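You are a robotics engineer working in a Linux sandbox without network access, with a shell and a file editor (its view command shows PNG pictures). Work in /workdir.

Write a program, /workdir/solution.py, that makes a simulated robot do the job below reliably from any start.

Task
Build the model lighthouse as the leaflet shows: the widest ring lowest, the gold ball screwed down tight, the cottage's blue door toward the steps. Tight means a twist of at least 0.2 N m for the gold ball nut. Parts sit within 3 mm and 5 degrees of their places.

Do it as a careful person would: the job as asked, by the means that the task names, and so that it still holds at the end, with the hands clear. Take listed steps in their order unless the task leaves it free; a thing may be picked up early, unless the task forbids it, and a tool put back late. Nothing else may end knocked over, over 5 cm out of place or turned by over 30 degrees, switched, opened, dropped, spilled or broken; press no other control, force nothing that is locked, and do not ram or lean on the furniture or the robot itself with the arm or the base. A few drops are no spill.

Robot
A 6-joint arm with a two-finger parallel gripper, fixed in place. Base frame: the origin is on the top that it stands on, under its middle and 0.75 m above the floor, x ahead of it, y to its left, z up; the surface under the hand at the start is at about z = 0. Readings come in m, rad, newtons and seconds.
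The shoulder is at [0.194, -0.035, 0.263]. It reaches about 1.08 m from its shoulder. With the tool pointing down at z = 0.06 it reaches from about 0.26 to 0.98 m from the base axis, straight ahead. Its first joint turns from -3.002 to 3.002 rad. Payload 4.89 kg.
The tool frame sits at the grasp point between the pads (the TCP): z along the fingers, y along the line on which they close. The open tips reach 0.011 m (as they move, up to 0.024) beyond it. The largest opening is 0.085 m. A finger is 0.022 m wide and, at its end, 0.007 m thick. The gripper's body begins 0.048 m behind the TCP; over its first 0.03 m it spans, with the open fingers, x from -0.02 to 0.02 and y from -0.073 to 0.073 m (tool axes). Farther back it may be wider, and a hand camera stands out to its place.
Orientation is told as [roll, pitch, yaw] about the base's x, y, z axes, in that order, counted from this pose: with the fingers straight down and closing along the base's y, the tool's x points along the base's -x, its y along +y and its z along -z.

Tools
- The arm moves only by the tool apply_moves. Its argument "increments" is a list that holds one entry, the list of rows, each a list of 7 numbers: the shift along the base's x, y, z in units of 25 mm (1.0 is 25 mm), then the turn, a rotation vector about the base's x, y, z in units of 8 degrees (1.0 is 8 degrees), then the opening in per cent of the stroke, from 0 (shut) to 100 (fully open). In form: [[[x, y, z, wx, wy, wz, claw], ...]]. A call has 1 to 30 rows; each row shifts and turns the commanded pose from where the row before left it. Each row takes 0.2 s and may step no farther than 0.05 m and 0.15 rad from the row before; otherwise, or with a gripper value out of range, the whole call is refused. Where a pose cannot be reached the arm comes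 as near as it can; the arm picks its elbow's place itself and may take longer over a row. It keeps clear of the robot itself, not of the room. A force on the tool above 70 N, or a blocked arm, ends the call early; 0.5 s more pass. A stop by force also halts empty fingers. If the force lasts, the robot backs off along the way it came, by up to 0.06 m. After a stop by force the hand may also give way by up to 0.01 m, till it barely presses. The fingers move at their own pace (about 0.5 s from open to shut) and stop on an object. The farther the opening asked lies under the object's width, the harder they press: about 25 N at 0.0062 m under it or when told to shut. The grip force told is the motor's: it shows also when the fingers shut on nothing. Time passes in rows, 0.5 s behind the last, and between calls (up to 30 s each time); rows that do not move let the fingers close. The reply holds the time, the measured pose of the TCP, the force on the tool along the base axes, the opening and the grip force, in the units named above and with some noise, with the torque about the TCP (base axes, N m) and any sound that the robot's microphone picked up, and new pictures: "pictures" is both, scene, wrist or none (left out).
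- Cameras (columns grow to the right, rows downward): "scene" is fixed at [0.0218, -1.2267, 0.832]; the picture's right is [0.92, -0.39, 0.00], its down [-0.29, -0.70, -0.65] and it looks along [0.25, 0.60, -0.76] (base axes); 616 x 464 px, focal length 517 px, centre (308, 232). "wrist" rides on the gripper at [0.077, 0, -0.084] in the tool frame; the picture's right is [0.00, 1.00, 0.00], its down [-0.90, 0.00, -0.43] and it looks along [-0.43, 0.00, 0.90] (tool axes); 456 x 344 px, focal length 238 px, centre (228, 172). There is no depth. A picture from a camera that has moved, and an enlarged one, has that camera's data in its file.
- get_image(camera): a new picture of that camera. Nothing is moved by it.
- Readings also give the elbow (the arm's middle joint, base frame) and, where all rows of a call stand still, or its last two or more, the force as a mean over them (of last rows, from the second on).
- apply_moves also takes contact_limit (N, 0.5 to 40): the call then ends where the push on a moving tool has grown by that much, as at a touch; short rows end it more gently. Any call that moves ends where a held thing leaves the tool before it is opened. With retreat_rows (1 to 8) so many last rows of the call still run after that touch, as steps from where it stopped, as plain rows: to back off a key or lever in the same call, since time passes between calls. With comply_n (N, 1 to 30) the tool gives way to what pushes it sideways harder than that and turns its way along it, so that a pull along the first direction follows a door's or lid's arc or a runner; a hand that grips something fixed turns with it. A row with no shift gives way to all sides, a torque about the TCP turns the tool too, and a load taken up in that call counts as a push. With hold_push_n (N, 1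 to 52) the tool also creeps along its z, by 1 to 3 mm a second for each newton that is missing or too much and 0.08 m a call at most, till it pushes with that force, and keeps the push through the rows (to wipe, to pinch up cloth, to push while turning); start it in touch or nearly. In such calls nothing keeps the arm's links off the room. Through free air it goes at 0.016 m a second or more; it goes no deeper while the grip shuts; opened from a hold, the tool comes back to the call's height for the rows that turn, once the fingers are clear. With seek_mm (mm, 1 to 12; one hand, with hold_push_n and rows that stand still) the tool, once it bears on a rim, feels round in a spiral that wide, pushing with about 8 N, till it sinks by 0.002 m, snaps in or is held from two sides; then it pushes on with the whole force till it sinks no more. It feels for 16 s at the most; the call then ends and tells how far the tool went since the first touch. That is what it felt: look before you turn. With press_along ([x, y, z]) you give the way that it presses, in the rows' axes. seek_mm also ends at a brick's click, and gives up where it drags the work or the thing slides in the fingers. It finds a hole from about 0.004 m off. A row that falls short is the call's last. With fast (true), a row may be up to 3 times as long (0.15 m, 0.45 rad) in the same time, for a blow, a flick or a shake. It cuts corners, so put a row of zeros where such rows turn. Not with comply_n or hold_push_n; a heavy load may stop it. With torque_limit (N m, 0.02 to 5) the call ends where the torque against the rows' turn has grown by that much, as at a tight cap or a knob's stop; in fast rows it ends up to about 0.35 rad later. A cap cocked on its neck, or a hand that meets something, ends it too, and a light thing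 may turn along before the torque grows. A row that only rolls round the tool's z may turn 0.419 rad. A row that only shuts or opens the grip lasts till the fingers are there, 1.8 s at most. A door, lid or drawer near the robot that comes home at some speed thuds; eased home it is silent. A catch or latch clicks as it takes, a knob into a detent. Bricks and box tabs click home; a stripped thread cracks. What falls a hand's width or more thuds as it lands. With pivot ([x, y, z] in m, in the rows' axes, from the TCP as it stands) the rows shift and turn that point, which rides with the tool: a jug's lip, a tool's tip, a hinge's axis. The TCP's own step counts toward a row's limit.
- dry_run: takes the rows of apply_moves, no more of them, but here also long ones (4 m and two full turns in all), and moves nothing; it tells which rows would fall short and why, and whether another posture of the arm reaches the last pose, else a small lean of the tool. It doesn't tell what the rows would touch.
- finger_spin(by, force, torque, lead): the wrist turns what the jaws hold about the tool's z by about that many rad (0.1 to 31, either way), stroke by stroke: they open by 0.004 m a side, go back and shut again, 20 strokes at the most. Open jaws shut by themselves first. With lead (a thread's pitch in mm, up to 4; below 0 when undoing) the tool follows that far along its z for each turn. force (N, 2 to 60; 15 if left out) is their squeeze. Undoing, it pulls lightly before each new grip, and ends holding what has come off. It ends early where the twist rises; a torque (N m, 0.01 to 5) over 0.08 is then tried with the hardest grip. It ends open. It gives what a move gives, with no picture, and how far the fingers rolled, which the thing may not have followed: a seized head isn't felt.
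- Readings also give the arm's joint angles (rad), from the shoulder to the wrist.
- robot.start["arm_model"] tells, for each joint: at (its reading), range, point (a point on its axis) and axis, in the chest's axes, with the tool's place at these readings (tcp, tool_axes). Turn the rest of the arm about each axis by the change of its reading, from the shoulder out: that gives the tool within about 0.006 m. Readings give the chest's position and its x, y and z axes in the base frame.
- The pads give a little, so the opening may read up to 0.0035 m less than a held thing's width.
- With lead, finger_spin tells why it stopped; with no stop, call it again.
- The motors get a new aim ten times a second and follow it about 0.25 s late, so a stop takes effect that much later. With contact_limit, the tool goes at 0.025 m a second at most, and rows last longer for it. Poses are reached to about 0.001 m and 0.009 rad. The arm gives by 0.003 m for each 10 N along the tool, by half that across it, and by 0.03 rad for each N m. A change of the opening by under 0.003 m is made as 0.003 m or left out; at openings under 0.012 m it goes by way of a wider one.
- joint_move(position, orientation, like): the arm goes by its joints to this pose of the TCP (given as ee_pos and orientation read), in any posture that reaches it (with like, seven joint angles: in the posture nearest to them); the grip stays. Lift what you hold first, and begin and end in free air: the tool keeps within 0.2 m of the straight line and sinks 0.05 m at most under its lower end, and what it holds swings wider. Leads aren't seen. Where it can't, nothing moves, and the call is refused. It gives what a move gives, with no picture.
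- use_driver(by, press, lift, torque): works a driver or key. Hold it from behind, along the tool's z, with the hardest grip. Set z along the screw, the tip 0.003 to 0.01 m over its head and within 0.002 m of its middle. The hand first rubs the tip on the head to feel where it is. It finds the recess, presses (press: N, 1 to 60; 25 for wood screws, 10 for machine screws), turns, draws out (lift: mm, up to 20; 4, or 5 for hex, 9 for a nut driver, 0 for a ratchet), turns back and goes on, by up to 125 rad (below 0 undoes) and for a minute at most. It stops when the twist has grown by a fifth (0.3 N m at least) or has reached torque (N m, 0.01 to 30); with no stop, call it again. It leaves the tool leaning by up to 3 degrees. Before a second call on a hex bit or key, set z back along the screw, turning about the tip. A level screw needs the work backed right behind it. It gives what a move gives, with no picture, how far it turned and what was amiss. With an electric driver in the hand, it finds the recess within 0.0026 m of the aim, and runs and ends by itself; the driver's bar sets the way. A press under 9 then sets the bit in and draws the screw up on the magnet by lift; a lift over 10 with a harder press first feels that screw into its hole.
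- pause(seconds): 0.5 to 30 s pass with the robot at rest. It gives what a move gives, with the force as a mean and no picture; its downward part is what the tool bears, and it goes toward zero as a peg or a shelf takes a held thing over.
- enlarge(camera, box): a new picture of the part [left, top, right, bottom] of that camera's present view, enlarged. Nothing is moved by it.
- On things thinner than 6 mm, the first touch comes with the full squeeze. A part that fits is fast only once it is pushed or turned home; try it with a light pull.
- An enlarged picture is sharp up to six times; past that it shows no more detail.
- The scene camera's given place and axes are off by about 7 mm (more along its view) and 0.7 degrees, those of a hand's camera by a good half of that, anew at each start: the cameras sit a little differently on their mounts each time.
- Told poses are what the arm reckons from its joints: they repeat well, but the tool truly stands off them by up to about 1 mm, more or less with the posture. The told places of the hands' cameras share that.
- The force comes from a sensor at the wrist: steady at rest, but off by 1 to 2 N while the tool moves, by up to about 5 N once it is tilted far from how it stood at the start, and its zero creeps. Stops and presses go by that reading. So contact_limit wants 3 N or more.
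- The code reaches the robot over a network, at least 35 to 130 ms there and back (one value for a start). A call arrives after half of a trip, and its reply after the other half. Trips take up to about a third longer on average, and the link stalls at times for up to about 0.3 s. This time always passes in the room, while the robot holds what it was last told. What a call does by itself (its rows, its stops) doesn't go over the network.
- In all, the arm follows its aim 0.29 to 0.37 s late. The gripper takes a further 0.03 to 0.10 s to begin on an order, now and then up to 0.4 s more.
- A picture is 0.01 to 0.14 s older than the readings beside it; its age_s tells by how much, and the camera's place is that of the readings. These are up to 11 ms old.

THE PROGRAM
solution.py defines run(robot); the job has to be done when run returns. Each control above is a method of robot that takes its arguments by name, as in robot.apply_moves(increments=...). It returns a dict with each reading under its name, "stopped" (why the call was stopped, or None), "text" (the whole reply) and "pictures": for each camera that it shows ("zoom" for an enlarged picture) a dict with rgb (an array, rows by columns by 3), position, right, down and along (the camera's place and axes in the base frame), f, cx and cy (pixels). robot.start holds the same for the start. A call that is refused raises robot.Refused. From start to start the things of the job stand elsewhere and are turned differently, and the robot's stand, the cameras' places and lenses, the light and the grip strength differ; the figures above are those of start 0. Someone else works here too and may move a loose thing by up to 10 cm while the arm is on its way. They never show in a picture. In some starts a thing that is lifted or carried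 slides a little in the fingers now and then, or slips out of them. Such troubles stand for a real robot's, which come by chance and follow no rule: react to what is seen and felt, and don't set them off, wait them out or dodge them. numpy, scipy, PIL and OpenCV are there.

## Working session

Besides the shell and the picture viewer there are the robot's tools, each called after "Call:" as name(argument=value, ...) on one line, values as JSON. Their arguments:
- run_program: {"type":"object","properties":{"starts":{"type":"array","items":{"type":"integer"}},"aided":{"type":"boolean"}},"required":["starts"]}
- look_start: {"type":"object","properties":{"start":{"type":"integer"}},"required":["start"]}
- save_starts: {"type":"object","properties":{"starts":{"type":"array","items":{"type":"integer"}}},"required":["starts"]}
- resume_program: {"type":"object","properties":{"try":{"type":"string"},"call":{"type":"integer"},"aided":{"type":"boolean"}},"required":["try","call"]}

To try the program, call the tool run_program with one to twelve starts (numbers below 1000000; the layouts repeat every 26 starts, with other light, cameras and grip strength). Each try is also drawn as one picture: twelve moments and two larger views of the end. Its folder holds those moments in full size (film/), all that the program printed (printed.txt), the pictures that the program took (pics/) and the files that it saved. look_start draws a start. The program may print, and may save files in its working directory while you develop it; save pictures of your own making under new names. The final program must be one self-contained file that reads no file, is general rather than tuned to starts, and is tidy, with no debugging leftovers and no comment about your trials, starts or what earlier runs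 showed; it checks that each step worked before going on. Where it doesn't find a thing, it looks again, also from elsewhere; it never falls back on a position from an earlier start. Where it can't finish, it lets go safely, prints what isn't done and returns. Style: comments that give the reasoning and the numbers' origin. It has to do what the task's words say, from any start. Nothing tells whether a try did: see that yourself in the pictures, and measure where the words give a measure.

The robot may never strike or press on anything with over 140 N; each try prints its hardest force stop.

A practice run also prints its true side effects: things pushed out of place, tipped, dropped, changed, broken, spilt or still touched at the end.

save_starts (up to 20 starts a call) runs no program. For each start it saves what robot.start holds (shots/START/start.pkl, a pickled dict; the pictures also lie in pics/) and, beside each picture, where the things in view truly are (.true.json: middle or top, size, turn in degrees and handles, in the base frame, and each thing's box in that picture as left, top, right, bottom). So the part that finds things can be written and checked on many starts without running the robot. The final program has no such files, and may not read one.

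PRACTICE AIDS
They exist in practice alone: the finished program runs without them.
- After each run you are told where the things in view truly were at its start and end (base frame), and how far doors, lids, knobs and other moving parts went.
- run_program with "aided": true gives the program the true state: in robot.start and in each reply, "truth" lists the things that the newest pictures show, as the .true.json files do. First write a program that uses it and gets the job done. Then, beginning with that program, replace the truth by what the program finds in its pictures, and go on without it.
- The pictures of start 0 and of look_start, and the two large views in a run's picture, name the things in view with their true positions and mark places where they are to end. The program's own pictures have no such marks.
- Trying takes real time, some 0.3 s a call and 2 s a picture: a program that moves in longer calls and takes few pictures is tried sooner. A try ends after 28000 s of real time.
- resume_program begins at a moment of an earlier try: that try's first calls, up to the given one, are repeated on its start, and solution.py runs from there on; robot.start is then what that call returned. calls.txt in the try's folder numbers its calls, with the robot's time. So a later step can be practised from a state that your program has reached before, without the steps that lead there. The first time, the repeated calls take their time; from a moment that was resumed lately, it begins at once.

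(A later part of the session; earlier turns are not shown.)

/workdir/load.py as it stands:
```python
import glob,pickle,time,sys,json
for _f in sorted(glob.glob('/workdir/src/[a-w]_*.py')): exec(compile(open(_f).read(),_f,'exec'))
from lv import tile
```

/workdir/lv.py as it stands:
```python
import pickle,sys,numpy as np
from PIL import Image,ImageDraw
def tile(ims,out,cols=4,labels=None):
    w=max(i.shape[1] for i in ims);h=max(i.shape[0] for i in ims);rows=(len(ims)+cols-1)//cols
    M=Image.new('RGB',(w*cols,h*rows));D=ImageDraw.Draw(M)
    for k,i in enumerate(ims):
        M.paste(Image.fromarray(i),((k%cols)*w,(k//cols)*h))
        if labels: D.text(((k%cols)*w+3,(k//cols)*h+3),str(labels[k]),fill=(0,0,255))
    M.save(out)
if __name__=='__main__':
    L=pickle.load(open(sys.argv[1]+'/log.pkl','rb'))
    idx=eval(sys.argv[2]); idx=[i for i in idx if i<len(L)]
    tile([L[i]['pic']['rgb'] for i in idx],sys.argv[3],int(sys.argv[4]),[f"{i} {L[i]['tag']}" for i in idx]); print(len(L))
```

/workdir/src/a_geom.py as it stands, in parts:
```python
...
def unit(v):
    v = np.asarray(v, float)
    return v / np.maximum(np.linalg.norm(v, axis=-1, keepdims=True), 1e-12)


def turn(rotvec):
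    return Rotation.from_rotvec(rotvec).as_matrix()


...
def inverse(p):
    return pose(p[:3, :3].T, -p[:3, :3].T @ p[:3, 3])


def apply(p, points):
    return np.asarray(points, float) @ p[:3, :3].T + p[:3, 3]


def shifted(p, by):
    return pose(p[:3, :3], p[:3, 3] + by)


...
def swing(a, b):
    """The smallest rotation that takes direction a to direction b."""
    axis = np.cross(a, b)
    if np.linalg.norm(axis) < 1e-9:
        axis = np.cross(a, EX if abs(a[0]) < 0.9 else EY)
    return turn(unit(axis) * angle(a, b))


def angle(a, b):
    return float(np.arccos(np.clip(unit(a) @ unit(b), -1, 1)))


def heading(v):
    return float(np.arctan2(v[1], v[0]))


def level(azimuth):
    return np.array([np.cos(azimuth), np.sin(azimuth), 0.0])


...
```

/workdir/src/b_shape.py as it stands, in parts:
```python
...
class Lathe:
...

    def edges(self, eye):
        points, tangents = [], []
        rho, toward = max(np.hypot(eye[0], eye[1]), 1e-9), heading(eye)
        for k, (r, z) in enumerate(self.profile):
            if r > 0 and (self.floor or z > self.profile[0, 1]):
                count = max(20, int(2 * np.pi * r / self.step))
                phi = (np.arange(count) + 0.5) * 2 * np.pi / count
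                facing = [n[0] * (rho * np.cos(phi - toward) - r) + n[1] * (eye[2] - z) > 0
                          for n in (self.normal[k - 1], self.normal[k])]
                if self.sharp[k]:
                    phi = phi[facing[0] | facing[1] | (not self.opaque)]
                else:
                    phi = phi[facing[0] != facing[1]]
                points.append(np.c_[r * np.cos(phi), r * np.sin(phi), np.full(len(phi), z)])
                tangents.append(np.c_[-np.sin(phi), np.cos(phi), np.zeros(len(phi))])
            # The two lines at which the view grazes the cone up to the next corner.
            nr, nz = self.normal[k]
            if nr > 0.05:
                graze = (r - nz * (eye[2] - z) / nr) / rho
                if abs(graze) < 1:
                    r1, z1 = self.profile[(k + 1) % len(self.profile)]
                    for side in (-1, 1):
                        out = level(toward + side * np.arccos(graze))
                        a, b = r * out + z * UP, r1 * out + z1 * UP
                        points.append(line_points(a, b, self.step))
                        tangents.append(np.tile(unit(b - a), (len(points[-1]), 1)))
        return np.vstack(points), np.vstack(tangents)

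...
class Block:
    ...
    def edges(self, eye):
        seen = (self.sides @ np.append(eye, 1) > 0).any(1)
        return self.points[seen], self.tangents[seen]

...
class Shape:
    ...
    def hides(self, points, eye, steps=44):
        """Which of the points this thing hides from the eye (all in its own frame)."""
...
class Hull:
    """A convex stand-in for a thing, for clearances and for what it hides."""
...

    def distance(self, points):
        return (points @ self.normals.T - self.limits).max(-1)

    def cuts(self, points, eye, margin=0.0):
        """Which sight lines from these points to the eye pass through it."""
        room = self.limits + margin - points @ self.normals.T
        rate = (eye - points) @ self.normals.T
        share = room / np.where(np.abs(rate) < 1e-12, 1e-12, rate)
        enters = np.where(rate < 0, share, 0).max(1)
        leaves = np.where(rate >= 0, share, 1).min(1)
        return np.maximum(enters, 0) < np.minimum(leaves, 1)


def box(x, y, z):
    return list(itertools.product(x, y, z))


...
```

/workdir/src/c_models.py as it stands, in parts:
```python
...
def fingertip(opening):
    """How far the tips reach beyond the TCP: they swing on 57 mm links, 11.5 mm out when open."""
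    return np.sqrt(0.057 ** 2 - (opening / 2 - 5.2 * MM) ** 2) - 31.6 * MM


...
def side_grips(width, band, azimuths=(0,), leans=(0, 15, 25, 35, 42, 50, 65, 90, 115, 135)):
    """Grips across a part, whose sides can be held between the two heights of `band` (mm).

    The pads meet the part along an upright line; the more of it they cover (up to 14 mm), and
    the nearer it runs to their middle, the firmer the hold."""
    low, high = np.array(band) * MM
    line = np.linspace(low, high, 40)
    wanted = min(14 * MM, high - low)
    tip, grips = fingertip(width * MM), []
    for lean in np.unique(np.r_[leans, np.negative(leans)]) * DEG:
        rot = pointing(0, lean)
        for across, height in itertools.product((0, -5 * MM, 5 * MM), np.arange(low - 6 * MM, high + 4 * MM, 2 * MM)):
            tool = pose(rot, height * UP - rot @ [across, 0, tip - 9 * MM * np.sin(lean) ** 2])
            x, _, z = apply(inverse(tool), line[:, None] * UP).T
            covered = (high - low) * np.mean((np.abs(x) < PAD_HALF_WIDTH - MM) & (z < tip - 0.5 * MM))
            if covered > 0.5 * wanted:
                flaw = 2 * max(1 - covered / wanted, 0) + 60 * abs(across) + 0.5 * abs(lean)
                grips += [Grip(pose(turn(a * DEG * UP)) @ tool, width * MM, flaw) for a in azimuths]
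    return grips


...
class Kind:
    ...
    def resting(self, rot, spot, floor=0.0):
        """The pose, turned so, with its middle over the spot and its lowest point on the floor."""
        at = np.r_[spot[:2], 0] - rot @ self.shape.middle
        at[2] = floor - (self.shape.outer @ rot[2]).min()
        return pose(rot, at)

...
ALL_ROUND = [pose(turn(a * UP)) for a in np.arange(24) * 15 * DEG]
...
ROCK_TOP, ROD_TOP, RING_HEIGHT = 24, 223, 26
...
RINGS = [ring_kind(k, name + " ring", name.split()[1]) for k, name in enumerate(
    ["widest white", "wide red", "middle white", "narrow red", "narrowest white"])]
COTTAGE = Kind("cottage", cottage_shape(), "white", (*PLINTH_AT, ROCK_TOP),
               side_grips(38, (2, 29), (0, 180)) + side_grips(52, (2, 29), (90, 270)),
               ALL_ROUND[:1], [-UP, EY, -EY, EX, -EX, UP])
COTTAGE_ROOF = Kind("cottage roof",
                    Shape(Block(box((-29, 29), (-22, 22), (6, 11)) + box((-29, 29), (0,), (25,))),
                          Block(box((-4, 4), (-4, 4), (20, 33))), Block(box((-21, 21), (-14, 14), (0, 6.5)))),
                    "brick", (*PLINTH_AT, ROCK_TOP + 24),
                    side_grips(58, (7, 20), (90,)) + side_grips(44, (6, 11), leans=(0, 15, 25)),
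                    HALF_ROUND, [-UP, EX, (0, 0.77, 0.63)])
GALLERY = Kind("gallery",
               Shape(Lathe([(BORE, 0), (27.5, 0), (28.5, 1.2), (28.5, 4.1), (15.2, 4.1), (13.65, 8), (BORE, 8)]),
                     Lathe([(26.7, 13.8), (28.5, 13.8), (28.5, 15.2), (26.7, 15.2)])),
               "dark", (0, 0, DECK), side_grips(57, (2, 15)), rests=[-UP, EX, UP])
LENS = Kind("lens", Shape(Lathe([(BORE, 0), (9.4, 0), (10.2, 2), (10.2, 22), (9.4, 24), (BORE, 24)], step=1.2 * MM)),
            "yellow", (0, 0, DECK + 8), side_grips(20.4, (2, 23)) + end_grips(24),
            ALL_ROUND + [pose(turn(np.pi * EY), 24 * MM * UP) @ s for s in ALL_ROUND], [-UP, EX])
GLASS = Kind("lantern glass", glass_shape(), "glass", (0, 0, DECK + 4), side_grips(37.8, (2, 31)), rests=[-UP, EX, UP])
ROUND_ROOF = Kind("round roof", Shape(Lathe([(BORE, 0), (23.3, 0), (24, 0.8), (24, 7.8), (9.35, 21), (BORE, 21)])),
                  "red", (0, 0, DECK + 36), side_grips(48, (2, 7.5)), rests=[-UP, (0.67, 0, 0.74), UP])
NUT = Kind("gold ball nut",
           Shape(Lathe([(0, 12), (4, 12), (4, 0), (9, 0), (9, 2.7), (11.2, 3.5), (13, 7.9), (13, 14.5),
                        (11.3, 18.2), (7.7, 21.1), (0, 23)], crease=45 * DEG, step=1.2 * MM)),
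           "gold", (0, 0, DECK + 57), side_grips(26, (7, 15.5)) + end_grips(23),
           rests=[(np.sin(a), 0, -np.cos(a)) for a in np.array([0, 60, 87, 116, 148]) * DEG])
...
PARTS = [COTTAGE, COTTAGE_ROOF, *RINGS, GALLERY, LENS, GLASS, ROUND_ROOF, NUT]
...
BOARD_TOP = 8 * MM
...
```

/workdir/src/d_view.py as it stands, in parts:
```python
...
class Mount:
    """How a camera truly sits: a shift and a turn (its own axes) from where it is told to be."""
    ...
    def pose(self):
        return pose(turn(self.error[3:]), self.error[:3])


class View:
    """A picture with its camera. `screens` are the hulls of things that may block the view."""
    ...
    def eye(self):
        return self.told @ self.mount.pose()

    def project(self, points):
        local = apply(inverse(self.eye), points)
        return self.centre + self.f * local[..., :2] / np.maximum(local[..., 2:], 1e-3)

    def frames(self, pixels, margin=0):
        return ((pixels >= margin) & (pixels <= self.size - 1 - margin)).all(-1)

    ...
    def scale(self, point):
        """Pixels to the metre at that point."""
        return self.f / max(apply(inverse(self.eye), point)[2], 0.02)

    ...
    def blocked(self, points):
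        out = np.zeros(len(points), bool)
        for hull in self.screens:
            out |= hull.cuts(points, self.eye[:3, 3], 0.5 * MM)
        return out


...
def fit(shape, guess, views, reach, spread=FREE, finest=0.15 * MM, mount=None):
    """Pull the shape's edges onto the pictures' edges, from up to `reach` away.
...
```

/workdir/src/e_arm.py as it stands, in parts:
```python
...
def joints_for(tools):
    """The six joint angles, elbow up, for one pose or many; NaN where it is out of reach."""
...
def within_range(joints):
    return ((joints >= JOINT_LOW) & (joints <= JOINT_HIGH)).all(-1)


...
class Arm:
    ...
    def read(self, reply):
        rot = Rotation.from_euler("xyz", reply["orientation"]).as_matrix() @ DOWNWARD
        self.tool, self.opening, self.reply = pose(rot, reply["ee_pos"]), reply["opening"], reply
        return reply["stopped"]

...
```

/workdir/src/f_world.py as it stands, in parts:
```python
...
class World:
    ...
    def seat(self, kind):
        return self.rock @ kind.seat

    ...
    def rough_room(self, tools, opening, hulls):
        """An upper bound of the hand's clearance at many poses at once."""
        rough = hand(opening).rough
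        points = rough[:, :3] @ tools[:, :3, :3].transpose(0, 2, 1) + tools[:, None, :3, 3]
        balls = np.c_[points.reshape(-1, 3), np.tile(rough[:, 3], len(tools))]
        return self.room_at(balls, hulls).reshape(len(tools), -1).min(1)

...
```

```bash
cd /workdir; python3 - <<'E'
s=open('/workdir/src/b_shape.py').read()
s=s.replace('''    def distance(self, points):''','''    def grown(self, by):
        return Hull(self.normals, self.limits + by, self.middle, self.radius + by)

    def distance(self, points):''')
s=s.replace("def cuts(self, points, eye, margin=0.0):","def cuts(self, points, eye):").replace("self.limits + margin - points","self.limits - points")
open('/workdir/src/b_shape.py','w').write(s)
s=open('/workdir/src/d_view.py').read()
s=s.replace("hull.cuts(points, self.eye[:3, 3], 0.5 * MM)","hull.cuts(points, self.eye[:3, 3])")
open('/workdir/src/d_view.py','w').write(s)
s=open('/workdir/src/c_models.py').read()
s=s.replace("flaw = 2 * max(1 - covered","flaw = 3 * max(1 - covered")
open('/workdir/src/c_models.py','w').write(s)
E
cat > src/g_plan.py <<'E'


# ----------------------------------------------------------------------------
# Choosing a grip that suits both the place where a part lies and where it goes
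# ----------------------------------------------------------------------------

LIFT = 0.045        # over the tallest part (33 mm) and a board
BACK_OFF = 0.05


def discomfort(joints):
    """Prefers a bent elbow, and a wrist that is neither folded nor near the end of its roll."""
    elbow, twist, roll = joints[..., 2], joints[..., 4], np.abs(joints[..., 5])
    return (3 * np.maximum(0.6 - elbow, 0) + 0.3 * np.abs(twist - np.pi / 2)
            + 0.15 * roll + 1.5 * np.maximum(roll - 2.4, 0))


class Stance:
    """A tool pose at which the fingers shut or open, and the opening that there is room for."""

    def __init__(self, cost, tool=None, opening=None):
        self.cost, self.tool, self.opening = cost, tool, opening


def best_stance(world, tools, width, rise, hulls, limit=np.inf, leaving=False):
    """The best of these tool poses, each with the upright way of height `rise` above it."""
    best = Stance(limit)
    tools = tools[tools[:, 2, 2] < 0.1]
    above = tools.copy()
    above[:, 2, 3] += rise
    joints, joints_above = joints_for(tools), joints_for(above)
    usable = within_range(joints) & within_range(joints_above) & (np.abs(joints - joints_above).max(1) < 1.5)
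    tools, costs = tools[usable], np.maximum(discomfort(joints), discomfort(joints_above))[usable]
    if not len(tools) or costs.min() >= limit:
        return best

    def tightness(room):
        """Poses are good to about 1 mm, so less room is refused; up to 4 mm, more is better."""
        return np.where(room < 0.9 * MM, np.inf, 0.12 * np.maximum(4 - room / MM, 0) ** 2)

    least = costs + tightness(world.rough_room(tools, width, hulls))
    for k in np.argsort(least):
        if least[k] >= best.cost:
            break
        way = [shifted(tools[k], h * UP) for h in np.r_[0, np.arange(15 * MM, rise, 0.04), rise]]
        if leaving:
            way.append(shifted(tools[k], -BACK_OFF * tools[k][:3, 2]))
        shut = world.room(tools[k], width, hulls)
        for play, price in ((6 * MM, 0), (2.5 * MM, 0.8)):
            room = shut
            for tool in way:
                if costs[k] + price + tightness(room) < best.cost:
                    room = min(room, world.room(tool, width + 2 * play, hulls))
            if costs[k] + price + tightness(room) < best.cost:
                best = Stance(costs[k] + price + float(tightness(room)), tools[k], width + 2 * play)
    return best


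def plan_move(world, kind, goals, rise, grips):
    """The best (grip, stance for taking) by which the part can go to one of the goals, or None."""
    hulls = world.hulls(without=[kind])
    sources = world.loose[kind] @ kind.alike
    best, lowest = None, 9.0        # dearer than this, a move is too doubtful to try
    for grip in grips:
        if grip.flaw >= lowest:
            break
        # The fingers close nearly level, so that neither has to get under the part.
        takes, puts = (tools[np.abs(tools[:, 2, 1]) < slope] for tools, slope in
                       ((sources @ grip.tool, 0.55), (goals @ grip.tool, 0.1)))
        put = best_stance(world, puts, grip.width, rise, hulls, lowest - grip.flaw, leaving=True)
        if put.tool is not None:
            take = best_stance(world, takes, grip.width, LIFT, hulls, lowest - grip.flaw - put.cost)
            if take.tool is not None:
                best, lowest = (grip, take), grip.flaw + take.cost + put.cost
    return best


def free_spots(world, near):
    """Bare places on the table, in easy reach and 9 cm or more from everything, nearest first."""
    spots = np.array([SHOULDER * [1, 1, 0] + r * level(a) for r in np.arange(0.42, 0.78, 0.04)
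                      for a in np.arange(-np.pi, np.pi, 0.06)])
    room = world.strange(spots) if world.strange else np.full(len(spots), 1.0)
    for hull in world.hulls():
        room = np.minimum(room, hull.distance(spots + 4 * MM * UP))
    cost = np.linalg.norm(spots - near, axis=1) + 4 * np.maximum(0.14 - room, 0)
    return [spots[k] for k in np.argsort(cost) if room[k] > 0.09]


def resting_poses(kind, rest, spot):
    """All the ways in which the part can lie on that side at the spot."""
    spins = ALL_ROUND[:1] if kind.round and abs(rest[2]) > 0.99 else ALL_ROUND[::2]
    return np.array([kind.resting(spin[:3, :3] @ swing(rest, -UP), spot) @ alike
                     for spin in spins for alike in kind.alike])
E
cat > src/h_search.py <<'E'


# ----------------------------------------------------------------------------
# Finding a part's pose from its rough place
# ----------------------------------------------------------------------------

class EdgeMap:
    """How plain an edge is, by place and direction, at a grain of `cell` metres near the point."""

    DIRECTIONS = 8

    def __init__(self, view, point, cell):
        self.view = view
        shrink = min(1.0, 1 / (cell * view.scale(point)))
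        size = np.maximum(np.round(view.size * shrink).astype(int), 8)
        self.shrink = size / view.size
        small = cv2.GaussianBlur(cv2.resize(view.rgb, tuple(size), interpolation=cv2.INTER_AREA), (0, 0), 0.6)
        gx, gy = cv2.Sobel(small, -1, 1, 0, scale=1 / 8), cv2.Sobel(small, -1, 0, 1, scale=1 / 8)
        xx, xy, yy = (gx * gx).sum(2), (gx * gy).sum(2), (gy * gy).sum(2)
        planes = []
        for a in np.arange(self.DIRECTIONS) * np.pi / self.DIRECTIONS:
            c, s = np.cos(a), np.sin(a)
            across = np.sqrt(np.abs(c * c * xx + 2 * c * s * xy + s * s * yy))
            along = np.sqrt(np.abs(s * s * xx - 2 * c * s * xy + c * c * yy))
            strength = np.clip((across - 1.7 * along - 1.5) / 8, 0, 1).astype(np.float32)
            planes.append(np.pad(cv2.GaussianBlur(strength, (0, 0), 0.8), 1))
        self.planes = np.array(planes)

    def scores(self, shape, where, offsets):
        """The sum of the edge strength under the shape's edges for each offset, and their count."""
        view = self.view
        local, tangent = shape.edges(apply(inverse(where), view.eye[:3, 3]), most=90)
        points = apply(where, local)
        seen = view.frames(view.project(points)) & ~view.blocked(points)
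        points, tangent = points[seen], tangent[seen] @ where[:3, :3].T
        pixels, middle = view.project(points), apply(where, shape.middle)
        along = view.project(points + MM * tangent) - pixels
        plane = np.round(np.arctan2(along[:, 0], -along[:, 1]) / np.pi * self.DIRECTIONS).astype(int)
        moved = pixels[:, None] + (view.project(middle + offsets) - view.project(middle))
        cells = np.clip((moved + 0.5) * self.shrink + 1, 0, np.array(self.planes.shape[:0:-1]) - 1).astype(int)
        return self.planes[plane[:, None] % self.DIRECTIONS, cells[..., 1], cells[..., 0]].sum(0), len(points)


def slide(shape, where, maps, span, step, lifts):
    """The best (score, pose) among level shifts of up to `span`, at each of these heights."""
    steps = np.arange(-round(span / step), round(span / step) + 1) * step
    offsets = np.array(box(steps, steps, lifts))
    sums, counts = zip(*[edges.scores(shape, where, offsets) for edges in maps])
    scores = sum(sums) / max(sum(counts), 30)
    return scores.max(), shifted(where, offsets[scores.argmax()])


LEVEL = np.array([0.02, 0.02, 0.003, 1e-4, 1e-4, 0.5])
TIPS = [turn(tilt * level(a)) for tilt, count in ((12 * DEG, 6), (24 * DEG, 10))
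        for a in np.arange(count) * 2 * np.pi / count]


def rough_poses(kind, spot, views, span, rests):
    """Likely (score, pose, lies level) of the part near the spot, the best first.

    It lies on the table or on a board, on one of its sides; over a board's edge it tips by up to 30 degrees."""
    maps = [EdgeMap(view, spot, 1.5 * MM) for view in views]
    level_ones = []
    for rest in rests:
        spins = 1 if kind.round and abs(rest[2]) > 0.99 else 24 if kind.round else 36
        for a in np.arange(spins) * 2 * np.pi / spins:
            where = kind.resting(turn(a * UP) @ swing(rest, -UP), spot)
            level_ones.append(slide(kind.shape, where, maps, span, 1.5 * MM, (0, BOARD_TOP)))
    level_ones.sort(key=lambda found: -found[0])
    out = [(*found, True) for found in level_ones]
    # Tipped, a part matches its level picture poorly, so the upright pose is always tried.
    upright = [found for found in level_ones if found[1][2, 2] > 0.99]
    for _, where in distinct(kind, level_ones[:1] + upright, 2):
        for tip in TIPS:
            tipped = kind.resting(tip @ where[:3, :3], apply(where, kind.shape.middle))
            out.append((*slide(kind.shape, tipped, maps, 9 * MM, 1.5 * MM, (0, 3 * MM)), False))
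    return sorted(out, key=lambda found: -found[0])


def look_alike(kind, a, b):
    """Whether two poses of a part are near enough for a fit to go from one to the other."""
    middle = kind.shape.middle
    axes = (2,) if kind.round else (0, 2)
    # Turned end for end, the cottage, its roof and the lens have the same edges.
    same = [(a[:3, k] @ b[:3, k]) for k in axes]
    same = [abs(c) if k == 0 or kind in (LENS, COTTAGE) else c for c, k in zip(same, axes)]
    return np.linalg.norm(apply(a, middle) - apply(b, middle)) < 3 * MM and min(same) > np.cos(9 * DEG)


def distinct(kind, candidates, count):
    out = []
    for candidate in candidates:
        if len(out) < count and not any(look_alike(kind, candidate[1], other[1]) for other in out):
            out.append(candidate)
    return out


def levelled(kind, where):
    """The nearest pose in which the part lies flat on one of its sides, or None if it is tipped."""
    down = -where[2, :3]
    if kind.round:
        rests = kind.rests @ turn(heading(down) * UP).T
    else:
        rests = np.vstack([kind.rests @ alike[:3, :3].T for alike in kind.alike])
    rest = rests[np.argmax(rests @ down)]
    if angle(rest, down) > (20 if kind is NUT else 6) * DEG:
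        return None
    rot = swing(where[:3, :3] @ rest, -UP) @ where[:3, :3]
    return pose(rot, apply(where, kind.shape.middle) - rot @ kind.shape.middle)


def polish(kind, where, views, reach, finest=0.15 * MM):
    """Fit freely; then take the level pose instead if it explains the pictures about as well."""
    found = fit(kind.shape, where, views, reach, finest=finest)
    flat = levelled(kind, found.pose)
    if flat is not None:
        flat = fit(kind.shape, flat, views, max(MM, 3 * finest), LEVEL, finest)
        flat.score += 0.04
        found = max(found, flat, key=lambda one: one.score)
    lowest = apply(found.pose, kind.shape.outer)[:, 2].min()
    if not -3 * MM < lowest < BOARD_TOP + 4 * MM:
        found.score *= 0.6
    return found


def find_pose(kind, spot, views, span, rests=None, tries=5, finest=0.15 * MM):
    candidates = rough_poses(kind, spot, views, span, kind.rests if rests is None else rests)
    upright = [candidate for candidate in candidates if candidate[1][2, 2] > 0.99]
    chosen = distinct(kind, upright[:1] + candidates, tries)
    return max((polish(kind, where, views, 3 * MM, finest) for _, where, _ in chosen), key=lambda one: one.score)


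def squared_up(kind, where):
    """A round part's pose with its y axis level, so that one of its grips closes level."""
    if not kind.round:
        return where
    z = where[:3, 2]
    y = unit(np.cross(UP, z if abs(z[2]) < 0.9995 else where[:3, 3] - SHOULDER))
    y = unit(y - (y @ z) * z)
    return pose(np.c_[np.cross(y, z), y, z], where[:3, 3])
E
python3 - <<'E'
s=open('/workdir/src/b_shape.py').read()
s=s.replace('''    def edges(self, eye):
        points, tangents = map(np.vstack, zip(*[s.edges(eye) for s in self.solids]))
        seen = ~self.hides(points, eye)''','''    def edges(self, eye, most=None):
        points, tangents = map(np.vstack, zip(*[s.edges(eye) for s in self.solids]))
        if most and len(points) > most:
            some = np.linspace(0, len(points) - 1, most).astype(int)
            points, tangents = points[some], tangents[some]
        seen = ~self.hides(points, eye)''')
open('/workdir/src/b_shape.py','w').write(s)
E
cat > t2.py <<'E'
exec(open('load.py').read())
NAMES={'widest white tower ring':RINGS[0],'wide red tower ring':RINGS[1],'middle white tower ring':RINGS[2],'narrow red tower ring':RINGS[3],'narrowest white tower ring':RINGS[4],'gallery':GALLERY,'yellow lens':LENS,'lantern glass':GLASS,'round red roof':ROUND_ROOF,'white cottage':COTTAGE,'cottage roof':COTTAGE_ROOF,'gold ball nut':NUT}
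L4=pickle.load(open('runs/004_start2/log.pkl','rb')); M=Mount(); M.error=np.array([3.2,4.5,-1.2,-3.6,-4.2,4.0])*1e-3
T={t['name']:t for l in L4 for t in l['truth'] or []}
W=World(); W.rock=pickle.load(open('v/rockpose.pkl','rb'))
for n,k in NAMES.items():
    vs=[View(l['pic'],M) for l in L4 if l['tag']==n]; t0=time.time()
    F=find_pose(k,np.array(T[n]['centre'])+[0.005,-0.004,0],vs,12*MM)
    print(n,round(F.score,2),np.round((apply(F.pose,k.shape.middle)-T[n]['centre'])*1e3,1),round(angle(F.pose[:3,2],UP)/DEG,1),T[n]['tilt'],round(time.time()-t0,1))
    W.loose[k]=squared_up(k,F.pose)
S=json.load(open('shots/2/pics/000_scene.true.json'))['things']
for t in S:
    if 'board' in t['name']: W.boards.append(pose(turn(UP*t['yaw']*DEG),[*t['centre'][:2],0])); print(t)
    if 'leaflet' in t['name']: print(t); W.leaflet=pose(None,[0.4735,-0.785,0])
for k in PARTS:
    t0=time.time(); rise=LIFT if k in(COTTAGE,COTTAGE_ROOF) else ROD_TOP*MM-k.seat[2,3]+0.03
    r=plan_move(W,k,W.seat(k)@k.alike,rise,k.grips)
    if r:
        g,st=r; z=g.tool[:3,2]
        print(k,'lean',round(np.arctan2(-g.tool[2,0],-g.tool[2,2])/DEG),'tip',np.round(apply(g.tool,[0,0,fingertip(g.width)])*1e3,1),'flaw',round(g.flaw,2),'cost',round(st.cost,2),np.round(joints_for(st.tool),2),round(st.opening-g.width,3),round(time.time()-t0,1))
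    else: print(k,None,time.time()-t0)
    del W.loose[k]; W.built.append(k)
E
python3 t2.py
```

```text
widest white tower ring 0.93 [-0.5  0.4  0.5] 0.0 0 0.4
wide red tower ring 0.91 [-0.5  0.4  0.4] 0.0 0 0.4
middle white tower ring 0.92 [-0.7  0.3  0.7] 0.0 0 0.4
narrow red tower ring 0.89 [-0.2  0.7  0.1] 0.0 0 0.4
narrowest white tower ring 0.93 [-0.2  0.6  0.6] 0.0 0 0.3
gallery 0.72 [-0.2  1.  -0.7] 0.2 0 0.5
yellow lens 0.82 [-0.5  0.3 -0.1] 0.2 0 0.3
lantern glass 0.58 [-0.3  0.6  3. ] 0.1 0 0.5
round red roof 0.9 [-0.5  0.2 -0.5] 0.0 0 0.4
white cottage 0.94 [-0.8  0.3 -0. ] 0.5 0 1.1
cottage roof 0.92 [-0.7  0.2  0.1] 0.0 0 0.7
gold ball nut 0.97 [-0.7  0.2 -0.2] 0.0 0 0.6
cottage lean 15 tip [0.  0.2 7.4] flaw 0.13 cost 0.16 [-1.38  1.16  0.89  2.25  1.39 -0.71] 0.012 1.8
cottage roof lean 0 tip [0. 0. 2.] flaw 0.0 cost 0.21 [-1.59  1.11  0.93  2.04  1.57  1.4 ] 0.012 0.3
widest white ring lean 35 tip [ 1.7  0.  11.6] flaw 0.35 cost 0.03 [-0.91  0.86  2.67  4.14  1.52 -0.07] 0.012 0.5
wide red ring lean -50 tip [-4.   0.  14.6] flaw 0.44 cost 0.03 [-1.56  0.63  1.98  1.74  1.51  0.05] 0.012 0.9
middle white ring lean 35 tip [1.7 0.  9.6] flaw 0.31 cost 0.01 [-1.09  0.79  2.55  3.96  1.55 -0.03] 0.012 0.3
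narrow red ring lean -25 tip [-0.7  0.   8.5] flaw 0.22 cost 0.02 [-1.2   0.38  2.34  2.29  1.54  0.07] 0.012 0.3
narrowest white ring lean -25 tip [-0.7  0.  10.5] flaw 0.22 cost 0.01 [-1.42  0.31  2.46  2.33  1.56  0.02] 0.012 0.3
gallery lean -25 tip [-0.7  0.   0.5] flaw 0.22 cost 0.02 [-1.25  0.51  2.14  2.21  1.6  -0.06] 0.012 0.2
lens lean 0 tip [ 0.  0. 10.] flaw 0.3 cost 0.02 [-1.53  1.17  0.77  1.94  1.57  0.11] 0.012 0.4
lantern glass lean 15 tip [ 0.2  0.  17.4] flaw 0.33 cost 0.03 [-1.54  1.15  0.88  2.29  1.6   0.12] 0.012 0.4
round roof lean -15 tip [-0.2  0.  -0.6] flaw 0.13 cost 0.13 [-1.48  1.22  0.67  1.67  1.43  0.56] 0.012 0.5
gold ball nut lean 0 tip [0. 0. 3.] flaw 0.0 cost 0.1 [-1.46  1.27  0.59  1.86  1.57  0.11] 0.012 0.1
```

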